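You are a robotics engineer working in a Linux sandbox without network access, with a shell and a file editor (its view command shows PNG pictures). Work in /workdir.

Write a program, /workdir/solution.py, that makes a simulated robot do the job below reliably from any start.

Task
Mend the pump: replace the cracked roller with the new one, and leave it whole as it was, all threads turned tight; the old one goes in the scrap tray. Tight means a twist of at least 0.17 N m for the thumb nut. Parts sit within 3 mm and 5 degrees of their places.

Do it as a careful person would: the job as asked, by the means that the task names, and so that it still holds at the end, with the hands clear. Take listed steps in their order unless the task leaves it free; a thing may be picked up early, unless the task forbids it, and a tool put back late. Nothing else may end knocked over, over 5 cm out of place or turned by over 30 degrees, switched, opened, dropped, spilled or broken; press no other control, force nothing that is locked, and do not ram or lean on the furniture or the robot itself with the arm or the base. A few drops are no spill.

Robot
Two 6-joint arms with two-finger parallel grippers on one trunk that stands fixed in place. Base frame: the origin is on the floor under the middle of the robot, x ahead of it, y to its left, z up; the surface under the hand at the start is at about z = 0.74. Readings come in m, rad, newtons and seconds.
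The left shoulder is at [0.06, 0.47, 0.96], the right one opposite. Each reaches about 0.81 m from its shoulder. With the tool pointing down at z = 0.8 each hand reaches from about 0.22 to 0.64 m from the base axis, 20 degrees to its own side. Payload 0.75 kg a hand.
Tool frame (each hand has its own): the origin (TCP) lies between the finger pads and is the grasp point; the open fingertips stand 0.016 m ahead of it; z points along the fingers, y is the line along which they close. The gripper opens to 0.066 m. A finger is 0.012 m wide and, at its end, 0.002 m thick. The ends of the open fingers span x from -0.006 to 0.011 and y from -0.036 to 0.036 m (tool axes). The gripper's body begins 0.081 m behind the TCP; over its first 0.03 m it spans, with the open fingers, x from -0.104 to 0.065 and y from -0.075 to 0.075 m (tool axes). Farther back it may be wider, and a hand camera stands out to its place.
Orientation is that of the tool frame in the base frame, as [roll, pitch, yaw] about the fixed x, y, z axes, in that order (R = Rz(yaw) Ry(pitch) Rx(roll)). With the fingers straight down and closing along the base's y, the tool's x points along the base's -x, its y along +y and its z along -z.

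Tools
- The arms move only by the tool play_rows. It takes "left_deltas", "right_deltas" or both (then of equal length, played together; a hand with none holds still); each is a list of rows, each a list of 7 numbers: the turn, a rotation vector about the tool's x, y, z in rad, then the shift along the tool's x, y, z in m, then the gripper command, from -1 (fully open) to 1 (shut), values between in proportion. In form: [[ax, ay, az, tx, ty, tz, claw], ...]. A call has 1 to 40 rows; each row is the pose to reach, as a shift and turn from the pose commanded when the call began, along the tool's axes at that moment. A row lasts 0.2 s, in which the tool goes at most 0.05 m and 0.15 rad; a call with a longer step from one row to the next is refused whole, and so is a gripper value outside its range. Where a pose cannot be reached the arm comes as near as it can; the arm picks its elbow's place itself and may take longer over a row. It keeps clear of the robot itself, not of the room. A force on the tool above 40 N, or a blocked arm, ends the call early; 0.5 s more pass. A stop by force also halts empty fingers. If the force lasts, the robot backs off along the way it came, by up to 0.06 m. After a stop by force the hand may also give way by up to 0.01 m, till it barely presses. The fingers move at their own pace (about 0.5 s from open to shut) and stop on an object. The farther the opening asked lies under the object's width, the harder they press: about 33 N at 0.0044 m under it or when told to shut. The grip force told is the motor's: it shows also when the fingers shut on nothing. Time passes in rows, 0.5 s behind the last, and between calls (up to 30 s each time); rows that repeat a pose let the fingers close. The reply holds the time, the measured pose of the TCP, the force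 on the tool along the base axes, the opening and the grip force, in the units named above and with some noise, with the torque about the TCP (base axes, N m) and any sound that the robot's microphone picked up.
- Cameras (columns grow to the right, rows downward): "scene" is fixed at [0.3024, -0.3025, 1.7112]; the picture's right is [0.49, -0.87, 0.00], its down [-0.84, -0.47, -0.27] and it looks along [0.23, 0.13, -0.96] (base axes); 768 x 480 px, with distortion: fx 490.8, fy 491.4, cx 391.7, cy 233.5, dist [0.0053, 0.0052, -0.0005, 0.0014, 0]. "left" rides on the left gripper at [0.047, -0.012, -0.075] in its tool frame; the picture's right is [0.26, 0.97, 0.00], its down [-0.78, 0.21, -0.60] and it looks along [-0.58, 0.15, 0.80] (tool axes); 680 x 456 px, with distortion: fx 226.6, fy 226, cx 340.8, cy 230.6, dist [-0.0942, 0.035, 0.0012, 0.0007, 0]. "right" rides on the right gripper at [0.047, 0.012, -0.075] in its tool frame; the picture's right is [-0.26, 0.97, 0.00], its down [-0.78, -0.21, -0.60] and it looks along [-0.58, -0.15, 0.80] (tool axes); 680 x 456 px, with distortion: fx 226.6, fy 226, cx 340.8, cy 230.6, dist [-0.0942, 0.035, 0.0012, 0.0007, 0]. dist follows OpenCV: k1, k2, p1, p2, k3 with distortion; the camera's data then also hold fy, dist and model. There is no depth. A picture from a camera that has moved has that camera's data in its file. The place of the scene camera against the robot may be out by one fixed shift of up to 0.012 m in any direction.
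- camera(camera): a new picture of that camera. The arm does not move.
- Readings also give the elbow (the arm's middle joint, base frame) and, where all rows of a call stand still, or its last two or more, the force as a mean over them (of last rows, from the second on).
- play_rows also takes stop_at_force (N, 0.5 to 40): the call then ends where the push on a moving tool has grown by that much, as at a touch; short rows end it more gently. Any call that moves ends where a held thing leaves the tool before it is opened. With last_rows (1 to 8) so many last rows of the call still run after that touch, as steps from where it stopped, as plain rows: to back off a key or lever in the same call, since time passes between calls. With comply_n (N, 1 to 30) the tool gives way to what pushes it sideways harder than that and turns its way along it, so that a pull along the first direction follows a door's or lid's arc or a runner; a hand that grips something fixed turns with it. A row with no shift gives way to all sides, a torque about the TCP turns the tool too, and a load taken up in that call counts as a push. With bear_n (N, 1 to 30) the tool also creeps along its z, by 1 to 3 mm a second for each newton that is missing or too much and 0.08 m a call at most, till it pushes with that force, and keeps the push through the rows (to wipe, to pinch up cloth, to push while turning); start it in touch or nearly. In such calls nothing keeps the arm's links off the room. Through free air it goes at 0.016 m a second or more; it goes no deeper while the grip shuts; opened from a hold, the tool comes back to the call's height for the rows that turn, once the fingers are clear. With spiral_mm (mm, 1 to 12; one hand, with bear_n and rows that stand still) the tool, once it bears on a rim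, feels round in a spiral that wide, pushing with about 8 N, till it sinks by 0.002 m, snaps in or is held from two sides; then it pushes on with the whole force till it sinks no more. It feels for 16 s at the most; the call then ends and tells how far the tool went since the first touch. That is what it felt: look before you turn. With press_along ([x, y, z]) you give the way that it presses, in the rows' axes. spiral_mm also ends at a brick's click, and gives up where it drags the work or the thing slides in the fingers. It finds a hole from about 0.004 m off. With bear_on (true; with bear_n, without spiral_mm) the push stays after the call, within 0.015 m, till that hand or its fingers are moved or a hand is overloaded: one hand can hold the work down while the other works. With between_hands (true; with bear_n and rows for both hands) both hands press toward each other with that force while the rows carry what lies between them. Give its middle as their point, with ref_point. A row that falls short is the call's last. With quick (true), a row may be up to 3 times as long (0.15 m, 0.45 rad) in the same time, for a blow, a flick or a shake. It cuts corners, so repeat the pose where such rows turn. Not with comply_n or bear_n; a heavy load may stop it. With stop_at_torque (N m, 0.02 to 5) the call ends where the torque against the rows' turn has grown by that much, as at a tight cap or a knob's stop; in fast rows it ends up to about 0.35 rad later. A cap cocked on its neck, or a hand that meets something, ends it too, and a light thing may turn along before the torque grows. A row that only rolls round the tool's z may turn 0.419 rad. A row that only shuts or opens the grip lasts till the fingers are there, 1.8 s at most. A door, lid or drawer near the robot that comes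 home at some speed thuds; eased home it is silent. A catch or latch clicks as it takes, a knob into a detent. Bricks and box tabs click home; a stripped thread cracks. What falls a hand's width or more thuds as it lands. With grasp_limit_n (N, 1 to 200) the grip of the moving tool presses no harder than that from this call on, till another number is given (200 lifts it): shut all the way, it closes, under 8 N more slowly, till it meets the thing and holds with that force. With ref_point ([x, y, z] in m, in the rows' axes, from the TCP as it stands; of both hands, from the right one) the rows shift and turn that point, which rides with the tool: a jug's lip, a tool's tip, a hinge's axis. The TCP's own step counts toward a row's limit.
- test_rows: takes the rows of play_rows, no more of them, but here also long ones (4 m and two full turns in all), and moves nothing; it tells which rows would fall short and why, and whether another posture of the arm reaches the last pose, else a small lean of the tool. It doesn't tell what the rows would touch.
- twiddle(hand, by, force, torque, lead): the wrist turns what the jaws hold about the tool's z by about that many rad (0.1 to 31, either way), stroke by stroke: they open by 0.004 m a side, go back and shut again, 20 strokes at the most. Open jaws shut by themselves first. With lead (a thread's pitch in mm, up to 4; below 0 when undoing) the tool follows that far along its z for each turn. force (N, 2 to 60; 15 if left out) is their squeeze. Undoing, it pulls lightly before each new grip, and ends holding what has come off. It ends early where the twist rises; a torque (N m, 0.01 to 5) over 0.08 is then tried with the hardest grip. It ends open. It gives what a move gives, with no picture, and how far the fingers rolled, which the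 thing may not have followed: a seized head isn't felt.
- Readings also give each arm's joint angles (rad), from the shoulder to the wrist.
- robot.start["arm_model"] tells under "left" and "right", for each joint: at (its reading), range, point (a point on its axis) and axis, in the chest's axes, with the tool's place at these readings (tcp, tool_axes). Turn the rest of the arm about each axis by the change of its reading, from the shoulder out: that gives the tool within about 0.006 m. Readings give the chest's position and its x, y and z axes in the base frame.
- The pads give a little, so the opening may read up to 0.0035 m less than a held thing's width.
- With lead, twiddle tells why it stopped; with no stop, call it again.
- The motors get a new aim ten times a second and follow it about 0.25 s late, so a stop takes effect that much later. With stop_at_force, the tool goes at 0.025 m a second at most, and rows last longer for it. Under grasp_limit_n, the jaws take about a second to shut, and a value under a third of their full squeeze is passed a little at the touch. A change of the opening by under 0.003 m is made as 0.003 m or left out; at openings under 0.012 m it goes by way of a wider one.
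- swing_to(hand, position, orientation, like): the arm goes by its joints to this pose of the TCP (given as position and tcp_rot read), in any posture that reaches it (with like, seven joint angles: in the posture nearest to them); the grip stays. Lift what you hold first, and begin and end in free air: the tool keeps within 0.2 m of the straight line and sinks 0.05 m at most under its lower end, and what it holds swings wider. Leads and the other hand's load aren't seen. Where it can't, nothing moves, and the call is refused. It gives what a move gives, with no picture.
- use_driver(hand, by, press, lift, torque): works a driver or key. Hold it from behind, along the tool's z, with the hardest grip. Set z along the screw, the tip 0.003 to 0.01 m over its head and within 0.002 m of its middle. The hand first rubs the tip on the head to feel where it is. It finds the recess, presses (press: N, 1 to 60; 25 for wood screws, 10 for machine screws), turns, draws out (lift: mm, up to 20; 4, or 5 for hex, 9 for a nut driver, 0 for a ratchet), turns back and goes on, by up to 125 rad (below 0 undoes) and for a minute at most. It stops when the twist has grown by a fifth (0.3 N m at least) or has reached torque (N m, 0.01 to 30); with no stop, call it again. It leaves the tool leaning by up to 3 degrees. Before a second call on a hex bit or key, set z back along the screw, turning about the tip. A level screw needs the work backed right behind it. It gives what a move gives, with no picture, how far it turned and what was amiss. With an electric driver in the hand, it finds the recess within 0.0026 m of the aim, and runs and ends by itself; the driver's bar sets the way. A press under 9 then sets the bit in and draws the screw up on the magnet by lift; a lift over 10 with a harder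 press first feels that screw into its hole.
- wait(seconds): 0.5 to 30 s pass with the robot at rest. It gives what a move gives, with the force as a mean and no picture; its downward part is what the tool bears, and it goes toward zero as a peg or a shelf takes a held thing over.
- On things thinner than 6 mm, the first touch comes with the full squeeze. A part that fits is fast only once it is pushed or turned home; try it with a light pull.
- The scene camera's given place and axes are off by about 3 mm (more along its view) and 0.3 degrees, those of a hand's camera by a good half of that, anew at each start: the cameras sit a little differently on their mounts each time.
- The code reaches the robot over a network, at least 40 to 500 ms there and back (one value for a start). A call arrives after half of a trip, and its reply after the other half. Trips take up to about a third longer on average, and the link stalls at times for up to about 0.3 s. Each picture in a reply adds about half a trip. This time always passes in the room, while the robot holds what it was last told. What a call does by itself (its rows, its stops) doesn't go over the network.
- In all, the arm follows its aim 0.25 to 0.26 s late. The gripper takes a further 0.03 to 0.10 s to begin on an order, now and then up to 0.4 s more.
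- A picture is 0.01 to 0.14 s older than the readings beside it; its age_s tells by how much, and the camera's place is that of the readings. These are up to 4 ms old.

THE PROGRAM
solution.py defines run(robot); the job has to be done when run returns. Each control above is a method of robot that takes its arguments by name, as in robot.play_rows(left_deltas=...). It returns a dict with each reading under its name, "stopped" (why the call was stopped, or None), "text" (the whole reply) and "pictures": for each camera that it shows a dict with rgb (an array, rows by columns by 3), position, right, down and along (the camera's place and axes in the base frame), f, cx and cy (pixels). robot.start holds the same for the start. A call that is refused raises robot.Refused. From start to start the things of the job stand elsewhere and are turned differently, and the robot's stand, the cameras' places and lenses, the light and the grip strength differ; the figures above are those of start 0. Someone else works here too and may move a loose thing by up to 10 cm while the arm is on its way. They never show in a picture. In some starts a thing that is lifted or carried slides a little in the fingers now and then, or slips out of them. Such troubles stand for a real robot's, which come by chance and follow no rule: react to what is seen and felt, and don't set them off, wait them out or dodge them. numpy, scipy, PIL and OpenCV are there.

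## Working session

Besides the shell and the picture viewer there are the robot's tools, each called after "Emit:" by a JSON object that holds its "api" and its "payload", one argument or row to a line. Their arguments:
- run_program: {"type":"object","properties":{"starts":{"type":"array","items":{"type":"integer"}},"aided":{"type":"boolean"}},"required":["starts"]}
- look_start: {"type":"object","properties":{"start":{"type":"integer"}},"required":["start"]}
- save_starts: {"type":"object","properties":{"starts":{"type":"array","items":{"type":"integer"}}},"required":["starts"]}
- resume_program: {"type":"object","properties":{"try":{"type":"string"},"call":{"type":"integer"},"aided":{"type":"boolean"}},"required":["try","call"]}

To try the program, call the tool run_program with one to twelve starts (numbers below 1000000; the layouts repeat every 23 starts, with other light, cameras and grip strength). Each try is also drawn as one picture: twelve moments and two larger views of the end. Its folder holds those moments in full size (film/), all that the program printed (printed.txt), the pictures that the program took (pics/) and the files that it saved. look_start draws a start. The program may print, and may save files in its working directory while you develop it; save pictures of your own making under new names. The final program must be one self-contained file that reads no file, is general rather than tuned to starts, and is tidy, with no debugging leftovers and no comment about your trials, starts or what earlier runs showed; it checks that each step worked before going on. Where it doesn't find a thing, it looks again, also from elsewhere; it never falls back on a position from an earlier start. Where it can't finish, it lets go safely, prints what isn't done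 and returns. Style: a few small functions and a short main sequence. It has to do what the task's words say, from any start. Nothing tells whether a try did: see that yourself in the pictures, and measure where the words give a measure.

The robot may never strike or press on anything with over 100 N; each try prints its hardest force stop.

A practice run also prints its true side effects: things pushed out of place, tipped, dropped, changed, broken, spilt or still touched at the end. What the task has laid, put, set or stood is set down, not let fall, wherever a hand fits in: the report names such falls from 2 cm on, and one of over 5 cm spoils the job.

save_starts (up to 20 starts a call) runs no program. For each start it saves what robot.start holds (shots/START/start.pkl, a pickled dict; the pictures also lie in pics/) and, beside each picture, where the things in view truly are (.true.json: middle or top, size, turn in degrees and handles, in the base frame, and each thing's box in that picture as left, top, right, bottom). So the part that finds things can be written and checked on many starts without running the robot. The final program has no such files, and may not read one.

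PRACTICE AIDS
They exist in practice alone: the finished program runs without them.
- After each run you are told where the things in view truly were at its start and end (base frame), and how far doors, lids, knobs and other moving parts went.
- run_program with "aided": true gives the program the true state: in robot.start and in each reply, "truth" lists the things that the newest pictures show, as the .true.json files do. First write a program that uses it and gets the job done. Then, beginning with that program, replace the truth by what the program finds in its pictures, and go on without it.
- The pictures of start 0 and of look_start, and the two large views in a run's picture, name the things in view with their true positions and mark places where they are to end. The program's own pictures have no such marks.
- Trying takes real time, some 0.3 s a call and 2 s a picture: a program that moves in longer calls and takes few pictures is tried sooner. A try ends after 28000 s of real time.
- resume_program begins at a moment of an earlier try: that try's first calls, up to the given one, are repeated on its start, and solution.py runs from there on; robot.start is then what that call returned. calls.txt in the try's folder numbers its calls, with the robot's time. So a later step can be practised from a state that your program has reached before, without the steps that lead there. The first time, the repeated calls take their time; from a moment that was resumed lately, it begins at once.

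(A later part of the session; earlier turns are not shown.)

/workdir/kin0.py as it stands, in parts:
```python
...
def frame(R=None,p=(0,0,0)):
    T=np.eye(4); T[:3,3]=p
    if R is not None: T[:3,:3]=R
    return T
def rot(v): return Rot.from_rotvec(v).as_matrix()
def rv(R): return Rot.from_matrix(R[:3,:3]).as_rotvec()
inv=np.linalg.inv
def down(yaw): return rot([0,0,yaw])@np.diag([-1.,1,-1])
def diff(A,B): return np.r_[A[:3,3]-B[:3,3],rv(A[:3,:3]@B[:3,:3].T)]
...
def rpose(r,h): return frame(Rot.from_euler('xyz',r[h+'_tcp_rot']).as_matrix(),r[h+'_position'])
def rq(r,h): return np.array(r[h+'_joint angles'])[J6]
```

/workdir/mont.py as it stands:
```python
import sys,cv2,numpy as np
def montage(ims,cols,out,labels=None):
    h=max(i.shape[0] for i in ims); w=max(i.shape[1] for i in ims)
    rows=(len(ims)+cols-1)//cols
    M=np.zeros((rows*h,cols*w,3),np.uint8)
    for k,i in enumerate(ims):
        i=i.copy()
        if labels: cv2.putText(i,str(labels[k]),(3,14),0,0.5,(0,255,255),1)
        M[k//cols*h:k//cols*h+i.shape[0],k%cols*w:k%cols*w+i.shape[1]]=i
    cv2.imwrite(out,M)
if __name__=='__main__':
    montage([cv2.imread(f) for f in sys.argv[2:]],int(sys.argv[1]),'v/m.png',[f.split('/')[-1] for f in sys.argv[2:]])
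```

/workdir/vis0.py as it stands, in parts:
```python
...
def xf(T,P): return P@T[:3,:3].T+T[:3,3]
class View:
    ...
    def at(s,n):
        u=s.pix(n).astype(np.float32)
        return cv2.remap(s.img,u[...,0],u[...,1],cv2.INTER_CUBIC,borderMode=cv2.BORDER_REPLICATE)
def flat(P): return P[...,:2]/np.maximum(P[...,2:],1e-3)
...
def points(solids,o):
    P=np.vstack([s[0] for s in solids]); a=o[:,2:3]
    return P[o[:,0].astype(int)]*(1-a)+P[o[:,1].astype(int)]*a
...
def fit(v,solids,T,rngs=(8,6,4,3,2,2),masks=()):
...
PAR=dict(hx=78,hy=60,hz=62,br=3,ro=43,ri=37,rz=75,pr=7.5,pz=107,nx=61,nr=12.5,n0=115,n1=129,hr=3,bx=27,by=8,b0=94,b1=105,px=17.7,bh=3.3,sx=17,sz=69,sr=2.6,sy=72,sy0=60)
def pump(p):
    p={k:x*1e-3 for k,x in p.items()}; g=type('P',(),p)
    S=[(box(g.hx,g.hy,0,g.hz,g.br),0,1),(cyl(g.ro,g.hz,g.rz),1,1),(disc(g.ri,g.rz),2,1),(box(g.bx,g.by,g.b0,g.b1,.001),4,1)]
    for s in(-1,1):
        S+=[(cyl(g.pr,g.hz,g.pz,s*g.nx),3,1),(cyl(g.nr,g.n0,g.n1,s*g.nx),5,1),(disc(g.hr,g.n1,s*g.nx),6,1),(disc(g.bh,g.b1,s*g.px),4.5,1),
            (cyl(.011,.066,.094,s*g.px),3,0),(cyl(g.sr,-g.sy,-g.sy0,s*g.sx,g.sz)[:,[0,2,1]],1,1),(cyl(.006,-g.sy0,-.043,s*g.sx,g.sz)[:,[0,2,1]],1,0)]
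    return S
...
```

View /workdir/v/m.png

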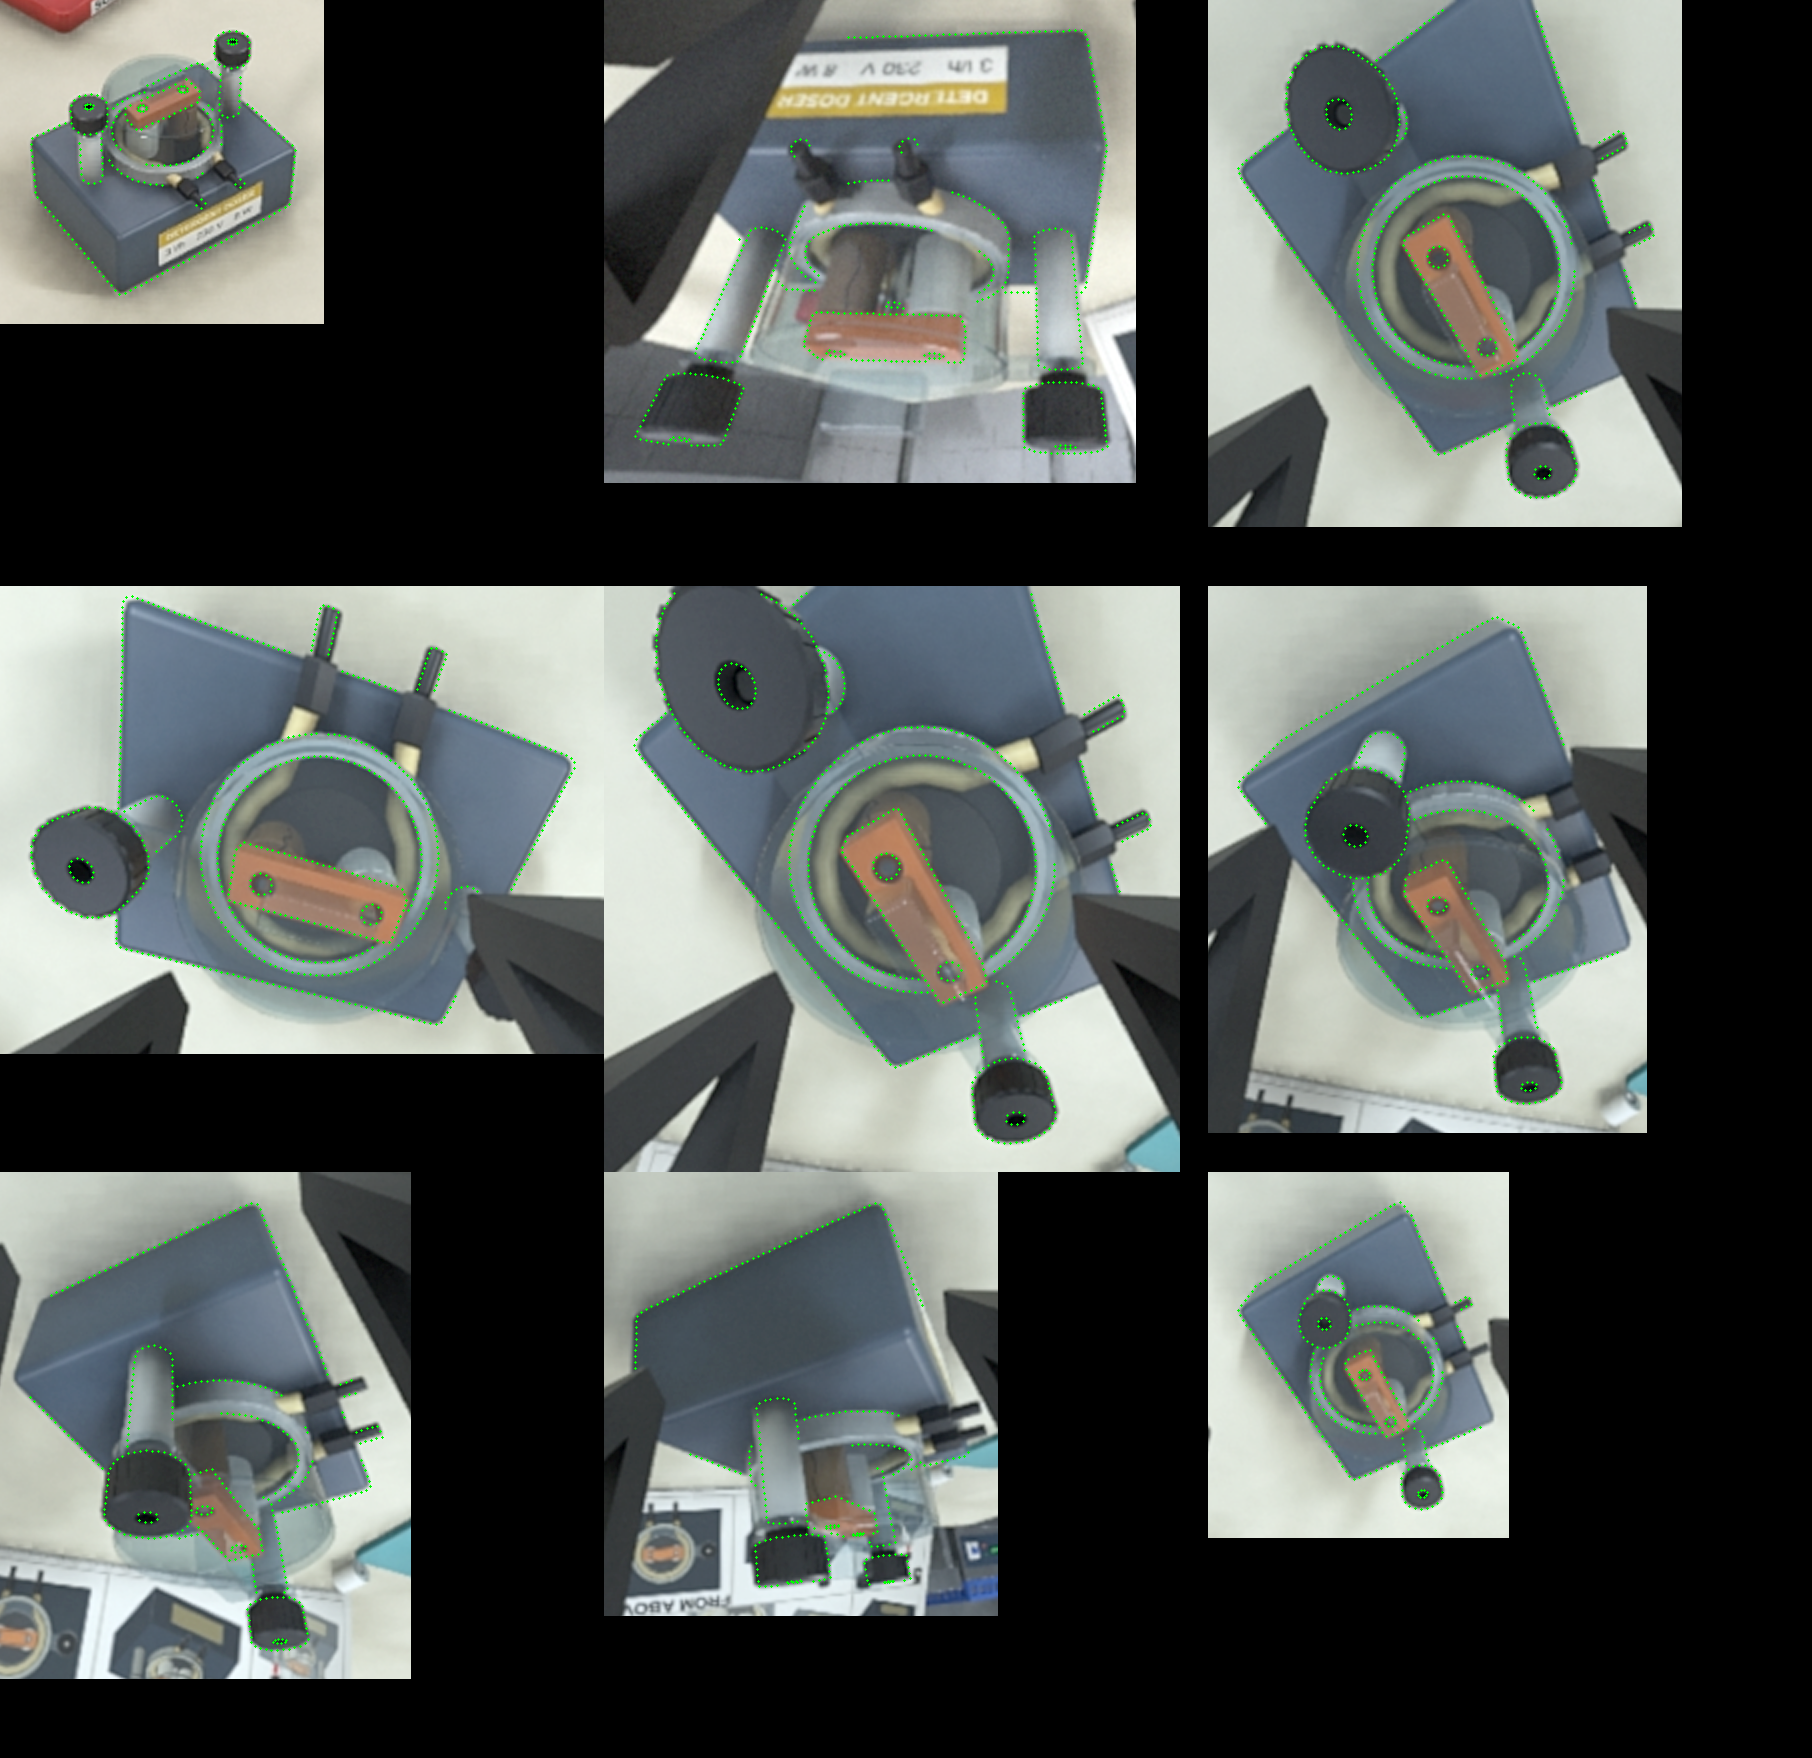

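```bash
cd /workdir; cat > ba.py <<'EOF'
from vis0 import *
def bundle(D,model,par,free,its=6,rngs=(3,2),bias=True):
    par=dict(par)
    for it in range(its):
        n=len(free)+1; A=np.eye(n)*1e-1; b=np.zeros(n); allr=[]
        for d in D:
            S=model(par,d); v=d['v']
            T,o,tgt,w,r=fit(v,S,d['T'],rngs,d['m']); d['T']=T; N=o[:,4:]
            C=xf(T,points(S,o)); nn=flat(C); r=((tgt-nn)*N).sum(1)*v.f[0]
            G=np.c_[N,-(N*nn).sum(1)]/C[:,2:]*v.f[0]; J=np.c_[G,np.cross(C,G)]
            Jp=[((xf(T,points(model({**par,k:par[k]+.01},d),o))-C)*G).sum(1)/.01 for k in free]
            I=v.at(tgt[:,None]+np.array([-1.5,1.5])[None,:,None]*N[:,None]/v.f[0]).mean(2)
            Jp=np.array(Jp+[bias*(I[:,1]-I[:,0])/(I[:,1]+I[:,0]+1)]).T
            w=w/(1+(r/.7)**2)**2
            H=J.T@(J*w[:,None])+np.eye(6); B=J.T@(Jp*w[:,None])
            A+=Jp.T@(Jp*w[:,None])-B.T@np.linalg.solve(H,B); b+=Jp.T@(w*r)-B.T@np.linalg.solve(H,J.T@(w*r)); allr.append(r)
        x=np.linalg.solve(A,b)
        for k,e in zip(free,x): par[k]+=1.3*e
        print(round(np.median(np.abs(np.concatenate(allr))),3),'bias',round(x[-1],2),{k:round(float(par[k]),2) for k in free} if it>=its-2 else '')
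    return par
if __name__=='__main__':
    D=pickle.load(open('D.pkl','rb'))
    par=dict(PAR,hz=63,rz=74.5)
    par=bundle(D,lambda p,d:pump(p),par,[k for k in PAR if k not in('hx','sy0')],10)
    pickle.dump(D,open('D.pkl','wb'))
    for d in D:
        v,T,W,r,h=[d[k] for k in 'vTWrh']
        if h=='scene': continue
        e=diff(W@inv(T)@inv(v.pose)@rpose(r,h),rpose(r,h))
        if d['st']!=10: print(d['st'],d['i'],h,np.round(e[:3]*1e3,1),np.round(np.degrees(e[3:]),1),rq(r,h),(inv(rpose(r,h))@v.pose)[:3,3])
EOF
python3 ba.py
```

```text
0.387 bias -0.09 
0.223 bias -0.12 
0.186 bias -0.13 
0.178 bias -0.14 
0.173 bias -0.13 
0.171 bias -0.13 
0.169 bias -0.13 
0.169 bias -0.13 
0.169 bias -0.13 {'hy': 59.92, 'hz': 60.38, 'br': 5.15, 'ro': 43.07, 'ri': 37.06, 'rz': 72.05, 'pr': 8.0, 'pz': 103.41, 'nx': 61.27, 'nr': 12.81, 'n0': 112.79, 'n1': 125.66, 'hr': 3.33, 'bx': 27.1, 'by': 8.09, 'b0': 91.61, 'b1': 102.86, 'px': 17.23, 'bh': 3.89, 'sx': 16.06, 'sz': 66.24, 'sr': 2.93, 'sy': 71.88}
0.169 bias -0.13 {'hy': 59.92, 'hz': 60.38, 'br': 5.15, 'ro': 43.07, 'ri': 37.06, 'rz': 72.05, 'pr': 8.01, 'pz': 103.38, 'nx': 61.28, 'nr': 12.82, 'n0': 112.8, 'n1': 125.65, 'hr': 3.33, 'bx': 27.1, 'by': 8.09, 'b0': 91.61, 'b1': 102.87, 'px': 17.23, 'bh': 3.89, 'sx': 16.06, 'sz': 66.23, 'sr': 2.93, 'sy': 71.88}
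4 1 left [ 0.   1.5 -1.6] [ 0.1 -0.3  1.9] [0.991 1.04  0.695 0.002 1.326 0.005] [ 0.0471 -0.0127 -0.0759]
4 2 left [-0.1  0.8 -2.6] [-0.4  0.4  1.6] [ 0.991  0.702  1.428  0.005  0.464 -0.01 ] [ 0.0473 -0.0129 -0.0759]
4 3 left [-0.8  1.6 -1.5] [-0.4  0.5  1.7] [ 0.991  0.632  1.314  0.007  0.653 -0.012] [ 0.0476 -0.0127 -0.076 ]
4 4 right [ 1.2  5.2 -2.8] [ 0.1 -1.4  1.6] [ 0.679  0.606  1.129  0.     1.426 -0.002] [ 0.0472  0.0121 -0.0759]
4 5 right [ 2.7  3.2 -2.9] [-0.1 -1.4  1.5] [0.679 0.621 1.159 0.002 1.372 0.796] [ 0.0472  0.0121 -0.076 ]
4 6 right [ 2.2  0.6 -2.9] [-0.1 -1.4  1.6] [0.681 0.621 1.164 0.002 1.37  1.597] [ 0.0469  0.0121 -0.0761]
4 7 right [-0.6 -1.1 -2.9] [-0.1 -1.2  1.6] [0.681 0.621 1.133 0.    1.421 2.59 ] [ 0.0471  0.0122 -0.0761]
4 8 right [ 1.1  5.2 -2.6] [ 0.  -1.4  1.6] [0.681 0.583 1.295 0.003 1.213 0.   ] [ 0.047   0.0123 -0.0759]
4 9 right [-0.9  5.3 -2.8] [ 0.2 -1.1  1.6] [ 0.679  0.62   1.176  0.002  1.363 -0.799] [ 0.0469  0.0122 -0.0759]
4 10 right [-3.   4.  -2.7] [ 0.1 -1.   1.6] [ 0.681  0.62   1.138 -0.003  1.417 -1.597] [ 0.0471  0.0124 -0.0757]
4 11 right [-3.4  0.7 -2.8] [-0.  -1.1  1.5] [ 0.681  0.621  1.157  0.     1.372 -2.597] [ 0.0472  0.0121 -0.0763]
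4 12 right [ 0.2  5.4 -1.5] [-0.1 -1.5  1.6] [ 0.679  0.586  1.288 -0.002  1.023 -0.302] [ 0.0467  0.012  -0.076 ]
4 13 right [ 1.   4.7 -3.5] [ 0.3 -1.4  1.7] [ 0.684  0.445  1.517 -0.002  1.223 -0.003] [ 0.0472  0.0123 -0.0759]
4 14 right [ 0.5  4.7 -3.3] [ 0.3 -1.4  1.7] [ 0.681  0.232  1.761 -0.002  1.19  -0.005] [ 0.0468  0.0123 -0.0757]
4 15 right [ 0.4  4.9 -3.4] [ 0.3 -1.3  1.8] [ 0.682  0.278  1.908 -0.002  0.962 -0.005] [ 0.0473  0.012  -0.0762]
4 16 right [-0.1  4.9 -3.3] [ 0.6 -1.3  1.9] [0.682 0.318 2.019 0.    0.716 0.   ] [ 0.0468  0.0122 -0.0759]
4 17 right [-0.9  4.7  1. ] [-0.2 -1.4  1.9] [ 0.681  0.129  2.388  0.042  0.059 -0.044] [ 0.0474  0.0123 -0.0759]
4 18 right [-1.5  4.8  1.1] [-0.2 -1.7  1.8] [ 0.677 -0.033  2.286  0.     0.328  0.002] [ 0.047   0.012  -0.0761]
4 19 right [ 0.6  5.1 -1.6] [ 0.  -1.6  1.6] [ 0.681  0.267  1.585 -0.002  1.105  0.   ] [ 0.0473  0.0121 -0.0761]
4 20 right [ 0.7  4.9 -2.9] [ 0.2 -1.5  1.5] [0.681 0.269 1.377 0.002 1.517 0.002] [ 0.0473  0.0126 -0.076 ]
19 1 left [ 3.5  6.7 -1.6] [ 1.3  1.1 -3. ] [ 1.021  0.955  0.494 -0.002  1.71   0.003] [ 0.0477 -0.0127 -0.0758]
19 2 left [ 3.7  5.7 -2. ] [ 1.2  1.3 -2.9] [ 1.023  0.962  0.59   0.     1.632 -0.798] [ 0.0474 -0.0126 -0.0759]
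19 3 left [ 3.4  4.8 -1.8] [ 1.3  1.4 -3. ] [ 1.023  0.962  0.585 -0.002  1.637 -1.599] [ 0.0472 -0.0126 -0.076 ]
19 4 left [ 2.3  4.9 -1.7] [ 1.3  1.5 -3. ] [ 1.023  0.958  0.513 -0.002  1.696 -2.594] [ 0.0471 -0.0129 -0.0761]
19 5 left [ 3.3  6.2 -2.4] [ 1.5  0.9 -2.9] [ 1.023  0.848  0.834  0.     1.415 -0.005] [ 0.0473 -0.0126 -0.0762]
19 6 left [ 2.9  6.8 -1.7] [ 1.5  1.1 -3. ] [ 1.026  0.934  0.6   -0.003  1.623  0.798] [ 0.0475 -0.0129 -0.0761]
19 7 left [ 1.9  6.6 -1.8] [ 1.7  1.3 -2.9] [1.026 0.949 0.501 0.002 1.709 1.593] [ 0.0473 -0.0126 -0.0762]
19 8 left [ 1.7  5.6 -1.9] [ 1.5  1.6 -2.9] [1.025 0.956 0.602 0.    1.621 2.594] [ 0.0473 -0.013  -0.0764]
19 9 left [ 3.5  6.1 -3.7] [ 1.9  0.5 -2.9] [ 1.028  0.848  0.833 -0.003  1.229  0.305] [ 0.0474 -0.0126 -0.0758]
19 10 left [ 3.6  6.2 -2.1] [ 1.3  1.2 -3. ] [1.023 0.665 1.159 0.002 1.361 0.002] [ 0.0473 -0.013  -0.0759]
19 11 left [ 3.2  6.3 -2. ] [ 1.2  1.1 -3. ] [ 1.025  0.431  1.477  0.002  1.285 -0.002] [ 0.0476 -0.0128 -0.076 ]
19 12 left [ 2.6  6.1 -2.3] [ 1.3  0.9 -2.9] [1.025 0.449 1.625 0.002 1.075 0.   ] [ 0.0472 -0.0128 -0.0757]
19 13 left [ 2.8  5.7 -3.5] [ 1.4  0.6 -2.8] [1.026 0.471 1.759 0.    0.819 0.002] [ 0.0473 -0.013  -0.076 ]
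19 14 left [ 3.6  4.8 -7. ] [ 1.9 -0.5 -2.7] [ 1.028  0.283  2.154 -0.01   0.152  0.01 ] [ 0.0475 -0.0128 -0.076 ]
19 15 left [ 3.   5.3 -6.1] [ 2.1 -0.6 -2.4] [ 1.026  0.148  2.063 -0.002  0.379  0.002] [ 0.0475 -0.0127 -0.0761]
19 16 left [ 3.4  6.5 -2.8] [ 1.6  0.5 -2.9] [1.023 0.473 1.265 0.    1.222 0.   ] [ 0.0474 -0.0129 -0.076 ]
19 17 left [ 3.6  6.7 -1.1] [ 1.4  1.1 -3. ] [ 1.023  0.515  0.981 -0.002  1.663 -0.002] [ 0.0473 -0.0126 -0.0759]
19 18 right [-2.7  1.3 -3.7] [-0.3 -1.1  1.6] [ 0.986  0.705  0.965 -0.003  1.491  0.009] [ 0.0466  0.0119 -0.0765]
19 19 right [-2.3  3.9 -3.9] [-0.2 -1.2  1.6] [0.984 0.723 0.979 0.002 1.447 0.796] [ 0.0463  0.0118 -0.0766]
19 20 right [ 0.6  5.1 -3.7] [-0.3 -1.2  1.6] [0.984 0.723 0.988 0.003 1.442 1.597] [ 0.0466  0.0119 -0.0764]
19 21 right [ 3.7  3.8 -3.8] [-0.4 -1.4  1.6] [0.984 0.723 0.949 0.    1.499 2.595] [ 0.0463  0.0122 -0.0765]
19 22 right [-2.8  1.1 -4. ] [-0.3 -1.1  1.8] [ 0.988  0.682  1.133 -0.003  1.285  0.005] [ 0.0466  0.0122 -0.0767]
19 23 right [-1.5 -1.3 -3.7] [-0.4 -1.1  1.7] [ 0.983  0.723  0.997  0.     1.442 -0.796] [ 0.0464  0.012  -0.0766]
19 24 right [ 1.2 -2.5 -3.4] [-0.4 -1.2  1.5] [ 0.984  0.723  0.946 -0.002  1.501 -1.595] [ 0.0464  0.0116 -0.0767]
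19 25 right [ 4.  -0.2 -3.5] [-0.4 -1.2  1.6] [ 0.984  0.728  0.97  -0.002  1.45  -2.595] [ 0.0464  0.0121 -0.0765]
19 26 right [-3.1  0.8 -4.3] [-0.4 -1.2  1.7] [ 0.979  0.682  1.126  0.003  1.087 -0.307] [ 0.0462  0.0119 -0.0766]
19 27 right [-2.8  0.4 -4.3] [-0.1 -1.1  1.9] [ 0.984  0.532  1.377 -0.003  1.272 -0.005] [ 0.0465  0.0119 -0.0766]
19 28 right [-2.4 -0.4 -4.2] [-0.2 -1.1  2. ] [ 0.984  0.307  1.66  -0.003  1.218 -0.003] [ 0.0464  0.0117 -0.0768]
19 29 right [-3.  -0.3 -4.4] [-0.1 -1.   2.2] [ 0.984  0.337  1.813 -0.003  0.997  0.   ] [ 0.0463  0.0119 -0.0767]
19 30 right [-3.5  0.1 -4.2] [-0.1 -0.9  2.4] [ 0.981  0.367  1.929  0.     0.756 -0.005] [ 0.0465  0.0119 -0.0767]
19 31 right [-3.1  6.6  0. ] [-1.8 -0.8  2.1] [ 0.979  0.192  2.292  0.068  0.098 -0.07 ] [ 0.0465  0.0116 -0.0767]
19 32 right [-4.5  1.3 -4.3] [-0.4 -1.4  2.3] [ 0.981  0.035  2.199  0.007  0.353 -0.009] [ 0.0465  0.0119 -0.0766]
19 33 right [-2.9  0.6 -4. ] [-0.2 -1.3  1.8] [0.983 0.349 1.459 0.002 1.148 0.002] [ 0.0465  0.0118 -0.0765]
19 34 right [-2.3 -0.2 -3.9] [-0.1 -1.2  1.5] [0.983 0.358 1.23  0.002 1.569 0.   ] [ 0.0461  0.012  -0.0764]
```

```bash
cd /workdir; cat > e4.py <<'EOF'
LOG=[]
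def run(robot):
    def swing(h,T):
        return robot.swing_to(hand=h,position=list(T[:3,3]),orientation=list(Rot.from_matrix(T[:3,:3]).as_euler('xyz')))
    park={'left':frame(down(0)@rot([0,0.6,0]),[0.4,0.45,0.84]),'right':frame(down(0)@rot([0,0.6,0]),[0.4,-0.5,0.84])}
    for h in park:
        r=swing(h,park[h])
        for g in [-1,-.6,-.2,.2,.5,.75,1]:
            r=robot.play_rows(**{h+'_deltas':[[0]*6+[g]]*3}); print(g,r[h+'_opening'],r[h+'_finger_force'])
            LOG.append((h,r,robot.camera(camera=h)))
    pickle.dump((robot.start,LOG),open('log.pkl','wb'))
EOF
cat kin0.py e4.py > solution.py
python3 -c "
from vis0 import *
from mont import *
ims=[]
for st in range(23):
    s=pickle.load(open(f'shots/{st}/start.pkl','rb'))
    for h in ['left','right']:
        v=View(s['pictures'][h]); X=inv(rpose(s,h))@v.pose
        print(st,h,X[:3,3],rv(X),v.f,v.c,end='')
        if st<10: ims.append(cv2.resize(v.rgb[145:240,240:440,::-1],None,fx=2,fy=2))
    print()
montage(ims,4,'v/m.png')
"
```

```text
0 left [ 0.0476 -0.0127 -0.0759] [-0.543  -0.4208  1.2651] [226.6 226. ] [340.8 230.6]0 right [ 0.0466  0.0118 -0.0767] [-0.4479 -0.5834  1.7596] [226.6 226. ] [340.8 230.6]
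1 left [ 0.0475 -0.0128 -0.0759] [-0.5428 -0.4193  1.2656] [226.6 226. ] [340.8 230.6]1 right [ 0.0464  0.012  -0.0769] [-0.4478 -0.582   1.7592] [226.6 226. ] [340.8 230.6]
2 left [ 0.0475 -0.013  -0.076 ] [-0.5435 -0.42    1.2658] [226.6 226. ] [340.8 230.6]2 right [ 0.0463  0.012  -0.0766] [-0.4485 -0.5843  1.7593] [226.6 226. ] [340.8 230.6]
3 left [ 0.0476 -0.0129 -0.0759] [-0.5462 -0.4185  1.2646] [226.6 226. ] [340.8 230.6]3 right [ 0.0463  0.012  -0.0766] [-0.4483 -0.5825  1.759 ] [226.6 226. ] [340.8 230.6]
4 left [ 0.0475 -0.0128 -0.0759] [-0.5433 -0.4195  1.2631] [226.6 226. ] [340.8 230.6]4 right [ 0.0473  0.0122 -0.076 ] [-0.4477 -0.5853  1.7588] [226.6 226. ] [340.8 230.6]
5 left [ 0.0476 -0.0127 -0.076 ] [-0.5441 -0.4182  1.2664] [226.6 226. ] [340.8 230.6]5 right [ 0.0466  0.0118 -0.0766] [-0.4467 -0.5825  1.7607] [226.6 226. ] [340.8 230.6]
6 left [ 0.0474 -0.0126 -0.0759] [-0.5438 -0.4178  1.2632] [226.6 226. ] [340.8 230.6]6 right [ 0.0464  0.0119 -0.0765] [-0.4475 -0.5813  1.758 ] [226.6 226. ] [340.8 230.6]
7 left [ 0.0474 -0.0124 -0.076 ] [-0.5437 -0.421   1.2652] [226.6 226. ] [340.8 230.6]7 right [ 0.0463  0.0121 -0.0768] [-0.4479 -0.5839  1.762 ] [226.6 226. ] [340.8 230.6]
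8 left [ 0.0477 -0.0129 -0.076 ] [-0.5439 -0.4182  1.2654] [226.6 226. ] [340.8 230.6]8 right [ 0.0465  0.0119 -0.0765] [-0.4469 -0.5823  1.7591] [226.6 226. ] [340.8 230.6]
9 left [ 0.0477 -0.0127 -0.0758] [-0.5455 -0.4185  1.2627] [226.6 226. ] [340.8 230.6]9 right [ 0.0466  0.0119 -0.0765] [-0.449  -0.5819  1.7587] [226.6 226. ] [340.8 230.6]
10 left [ 0.0474 -0.0127 -0.0761] [-0.5452 -0.4183  1.2633] [226.6 226. ] [340.8 230.6]10 right [ 0.0465  0.012  -0.0768] [-0.4483 -0.5829  1.7594] [226.6 226. ] [340.8 230.6]
11 left [ 0.0471 -0.0128 -0.0758] [-0.5441 -0.4192  1.2637] [226.6 226. ] [340.8 230.6]11 right [ 0.0466  0.0122 -0.0766] [-0.4488 -0.583   1.7591] [226.6 226. ] [340.8 230.6]
12 left [ 0.0474 -0.0128 -0.0759] [-0.5447 -0.4183  1.2664] [226.6 226. ] [340.8 230.6]12 right [ 0.0461  0.0117 -0.0766] [-0.4478 -0.5816  1.7609] [226.6 226. ] [340.8 230.6]
13 left [ 0.0473 -0.0129 -0.0759] [-0.5432 -0.4182  1.2641] [226.6 226. ] [340.8 230.6]13 right [ 0.0463  0.0117 -0.0765] [-0.4498 -0.5822  1.7592] [226.6 226. ] [340.8 230.6]
14 left [ 0.0473 -0.013  -0.0758] [-0.5445 -0.4173  1.2612] [226.6 226. ] [340.8 230.6]14 right [ 0.0468  0.0119 -0.0767] [-0.4494 -0.5818  1.7575] [226.6 226. ] [340.8 230.6]
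15 left [ 0.0473 -0.0125 -0.0758] [-0.5447 -0.4193  1.2628] [226.6 226. ] [340.8 230.6]15 right [ 0.0463  0.0117 -0.0766] [-0.4495 -0.5845  1.7576] [226.6 226. ] [340.8 230.6]
16 left [ 0.0473 -0.013  -0.0758] [-0.5436 -0.4188  1.2653] [226.6 226. ] [340.8 230.6]16 right [ 0.0463  0.0122 -0.0765] [-0.4477 -0.5837  1.7599] [226.6 226. ] [340.8 230.6]
17 left [ 0.0474 -0.0127 -0.076 ] [-0.5429 -0.4159  1.264 ] [226.6 226. ] [340.8 230.6]17 right [ 0.0464  0.0119 -0.0766] [-0.4459 -0.5801  1.7575] [226.6 226. ] [340.8 230.6]
18 left [ 0.0476 -0.0127 -0.0758] [-0.5429 -0.4174  1.2633] [226.6 226. ] [340.8 230.6]18 right [ 0.0467  0.0121 -0.0768] [-0.4491 -0.581   1.7585] [226.6 226. ] [340.8 230.6]
19 left [ 0.0475 -0.0129 -0.0758] [-0.5448 -0.4197  1.2631] [226.6 226. ] [340.8 230.6]19 right [ 0.0462  0.0121 -0.0764] [-0.4503 -0.5841  1.7599] [226.6 226. ] [340.8 230.6]
20 left [ 0.0474 -0.0123 -0.0758] [-0.5434 -0.4196  1.2645] [226.6 226. ] [340.8 230.6]20 right [ 0.0466  0.0118 -0.0765] [-0.448  -0.5815  1.7594] [226.6 226. ] [340.8 230.6]
21 left [ 0.0476 -0.0125 -0.0757] [-0.5442 -0.4185  1.2635] [226.6 226. ] [340.8 230.6]21 right [ 0.0465  0.0118 -0.0766] [-0.449  -0.5817  1.7587] [226.6 226. ] [340.8 230.6]
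22 left [ 0.0474 -0.0127 -0.076 ] [-0.5443 -0.4183  1.2649] [226.6 226. ] [340.8 230.6]22 right [ 0.046   0.0121 -0.0765] [-0.4485 -0.5835  1.7593] [226.6 226. ] [340.8 230.6]
```

Emit:
{"api": "run_program", "payload": {
  "starts": [19],
  "aided": true
}}

```text
start 19: the program ran to its end; ended at 24 s after 30 calls; force stops 0; side effects: none; picture: runs/007_start19/film.png
truly, at the start (base frame, m): dosing pump housing middle [0.355, -0.016, 0.801], turned -140.0 degrees; pump roller middle [0.372, -0.01, 0.82], turned -140.0 degrees; new roller middle [0.578, 0.222, 0.762], turned 91.0 degrees; roller bridge middle [0.359, -0.021, 0.84], turned -140.0 degrees; pump cover middle [0.359, -0.021, 0.841], turned -140.0 degrees; thumb nut middle [0.406, 0.018, 0.86], turned -140.0 degrees; thumb nut middle [0.312, -0.06, 0.86], turned -140.0 degrees; cracked roller middle [0.345, -0.032, 0.82], turned -140.0 degrees; scrap tray top [0.549, -0.264, 0.744], turned -88.0 degrees; doser spares board middle [0.53, 0.239, 0.75], turned -78.0 degrees; scrap tray middle [0.549, -0.264, 0.752], turned -88.0 degrees
truly, at the end (base frame, m): dosing pump housing middle [0.355, -0.016, 0.801], turned -140.0 degrees; pump roller middle [0.372, -0.01, 0.82], turned -140.0 degrees; new roller middle [0.578, 0.222, 0.762], turned 91.0 degrees; roller bridge middle [0.359, -0.021, 0.84], turned -140.0 degrees; pump cover middle [0.359, -0.021, 0.841], turned -140.0 degrees; thumb nut middle [0.406, 0.018, 0.86], turned -140.0 degrees; thumb nut middle [0.312, -0.06, 0.86], turned -140.0 degrees; cracked roller middle [0.345, -0.032, 0.82], turned -140.0 degrees; scrap tray top [0.549, -0.264, 0.744], turned -88.0 degrees; doser spares board middle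 [0.53, 0.239, 0.75], turned -78.0 degrees; scrap tray middle [0.549, -0.264, 0.752], turned -88.0 degrees
-1 0.0659 0.0
-0.6 0.053 0.1
-0.2 0.0401 0.1
0.2 0.026 0.2
0.5 0.0169 0.0
0.75 0.008 0.1
1 0.0 25.8
-1 0.0659 0.0
-0.6 0.053 0.0
-0.2 0.0401 0.0
0.2 0.026 0.0
0.5 0.0169 0.1
0.75 0.008 0.1
1 0.0 25.6
```

View /workdir/v/m.png

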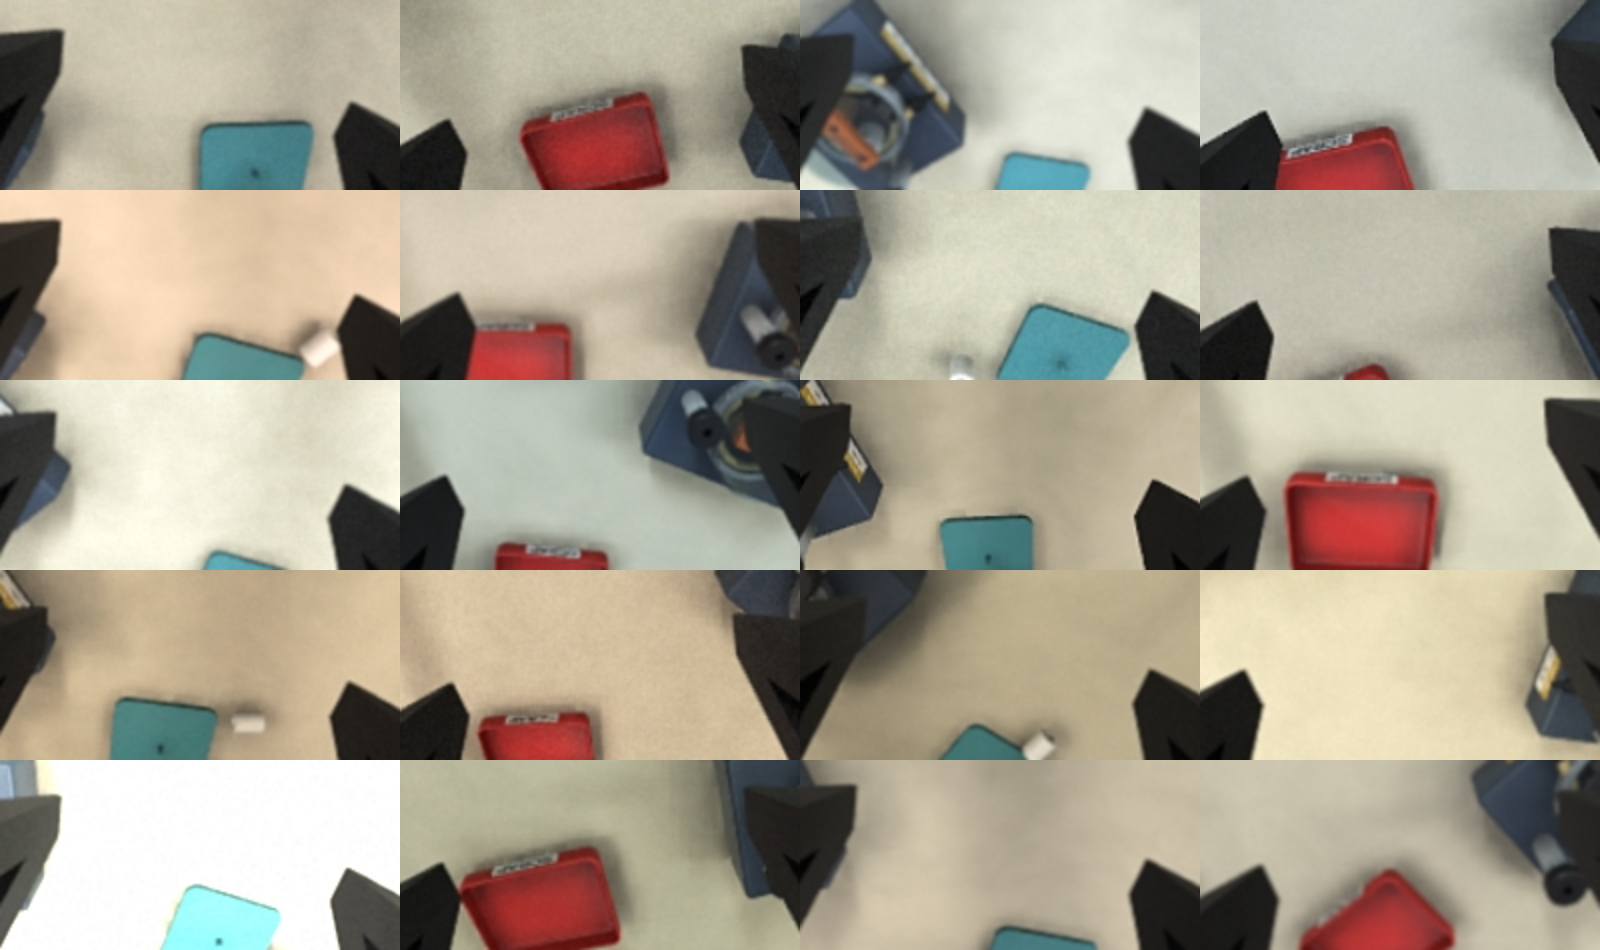

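```bash
cd /workdir; python3 -c "
from vis0 import *
from mont import *
ims=[];lab=[]
for st in range(23):
    s=pickle.load(open(f'shots/{st}/start.pkl','rb'))
    for h in ['left','right','scene']:
        im=s['pictures'][h]['rgb'][...,::-1]
        ims.append(cv2.resize(im,(200,130),interpolation=cv2.INTER_AREA)); lab.append(f'{st} {im.mean():.0f}')
montage(ims,9,'v/m.png',lab)
s,L=pickle.load(open('runs/007_start19/log.pkl','rb'))
montage([(255*(L[i][2]['pictures'][L[i][0]]['rgb'][...,::-1]/255.)**.6).astype(np.uint8) for i in (7,10,12,13)],2,'v/a.png')
"
```

```text
(no output)
```

View /workdir/v/m.png

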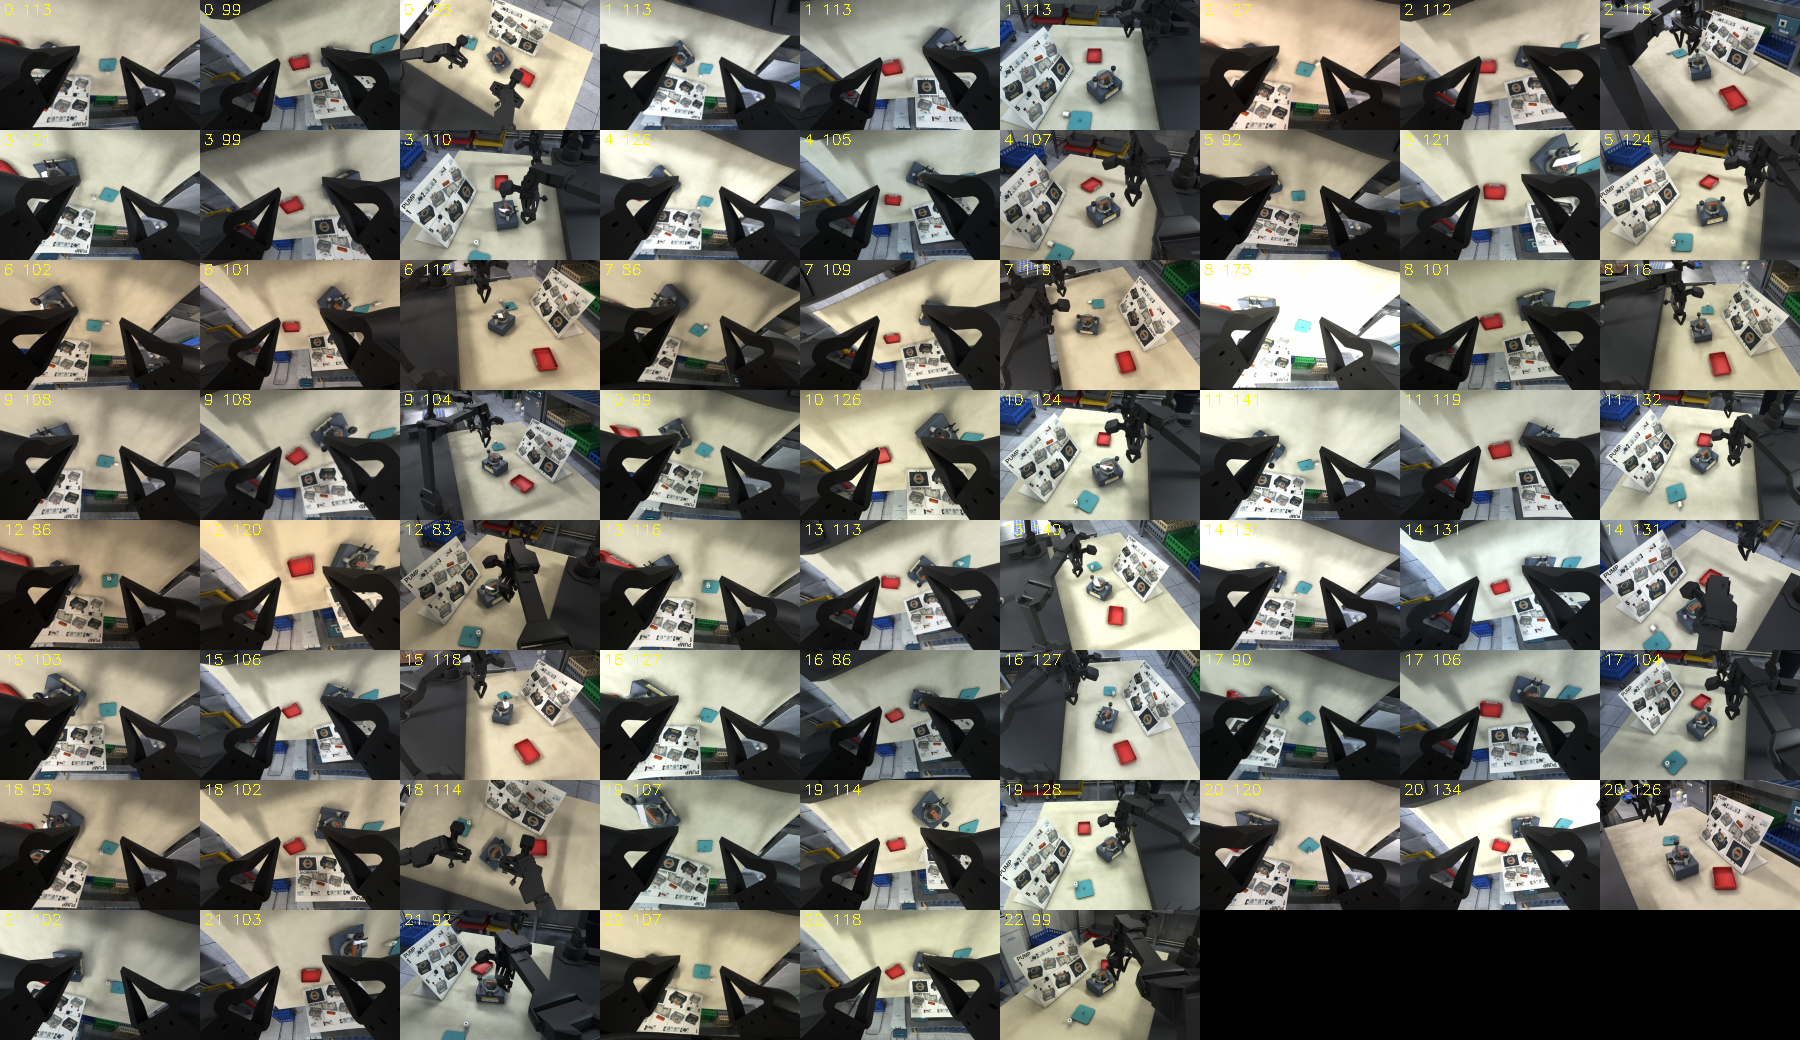

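View /workdir/v/a.png

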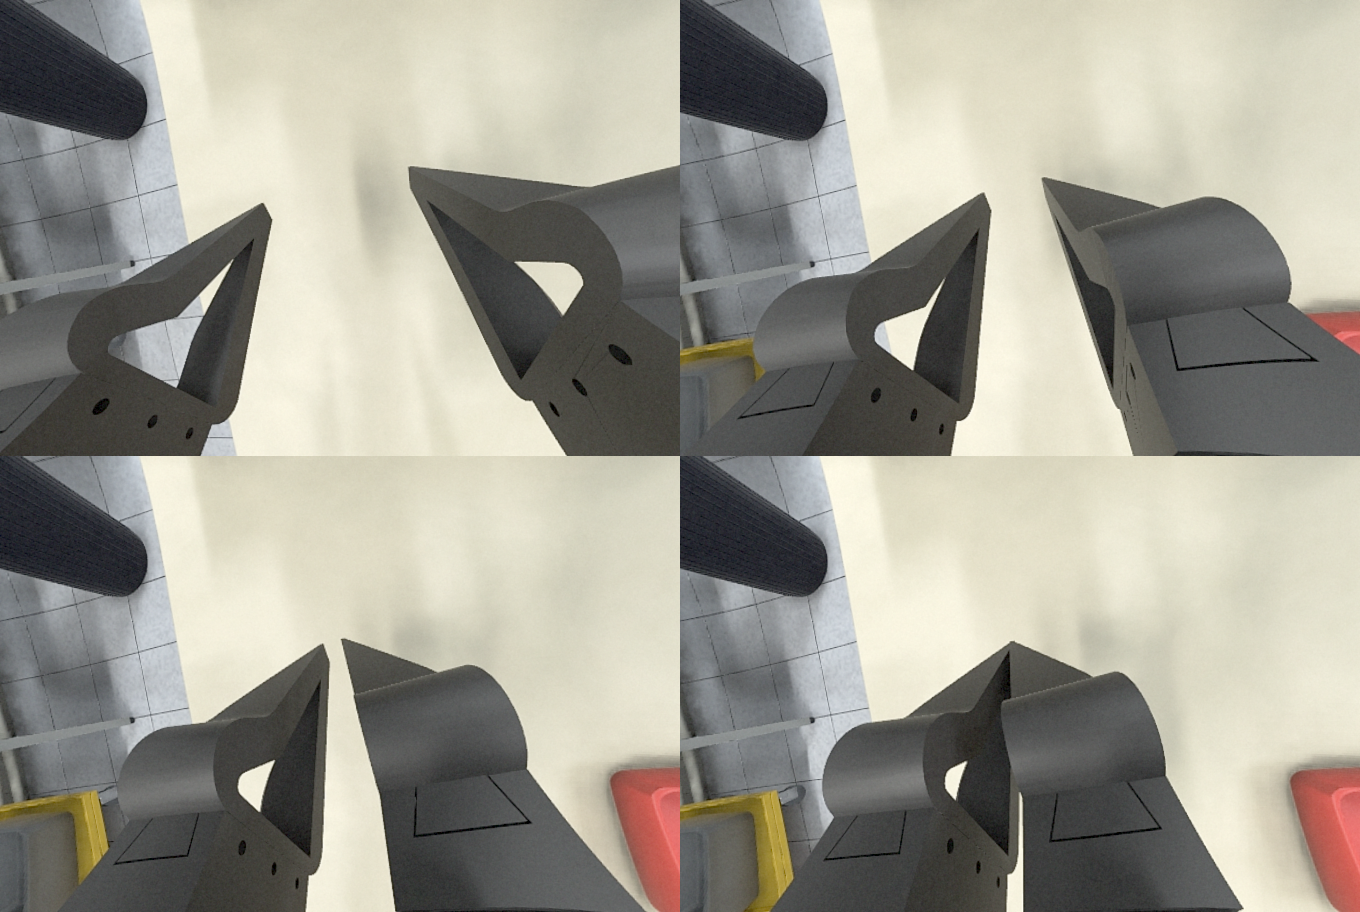

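```bash
cd /workdir; cat > fing.py <<'EOF'
from vis0 import *
from mont import *
s,L=pickle.load(open('runs/007_start19/log.pkl','rb'))
h,r,p=L[7]; v=View(p['pictures'][h]); X=inv(rpose(r,h))@v.pose
def ray(v,u): 
    n=cv2.undistortPoints(np.array([[u]],np.float32),np.array([[v.f[0],0,v.c[0]],[0,v.f[1],v.c[1]],[0,0,1]]),np.array(v.k))[0,0]; return np.r_[n,1]
def tri(obs):
    A=np.zeros((3,3));b=np.zeros(3)
    for u,side,op in obs:
        d=X[:3,:3]@ray(v,u)*[1,side,1]; d/=np.linalg.norm(d); o=X[:3,3]*[1,side,1]-[0,op/2e3,0]
        M=np.eye(3)-np.outer(d,d);A+=M;b+=M@o
    return np.round(np.linalg.solve(A,b)*1e3,1)
print('tip+',tri([((264,203),-1,66),((409,166),1,66),((304,193),-1,26),((362,178),1,26)]))
print('tip-',tri([((271,220),-1,66),((410,187),1,66),((310,210),-1,26)]))
print('base-',tri([((235,408),-1,66),((507,384),1,66),((294,408),-1,26)]))
print('knee',tri([((168,279),-1,66),((500,212),1,66),((228,268),-1,26)]))
print('knee outer',tri([((590,187),1,66),((482,208),1,26),((437,216),1,8),((197,270),-1,26),((208,265),-1,8)]))
print('bulge',tri([((540,201),1,66),((410,226),1,26),((354,238),1,8)]))
print('bulge outer',tri([((530,197),1,26),((468,209),1,8),((438,216),1,0)]))
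print('neck',tri([((620,300),1,66),((448,324),1,26),((380,338),1,8),((82,373),-1,66)]))
print('neck outer',tri([((610,302),1,26),((526,314),1,8),((485,319),1,0),((133,374),-1,8)]))
EOF
python3 fing.py
```

```text
tip+ [10.6 -2.6  3.3]
tip- [ 5.4 -4.5 -2.5]
base- [-15.8   1.4 -59.5]
knee [ 21.7   0.8 -46.5]
knee outer [ 18.5  19.8 -40.4]
bulge [ 23.5   4.2 -47.6]
bulge outer [ 25.7  21.2 -49.2]
neck [ 18.6   5.2 -62. ]
neck outer [ 20.8  21.5 -63.5]
```

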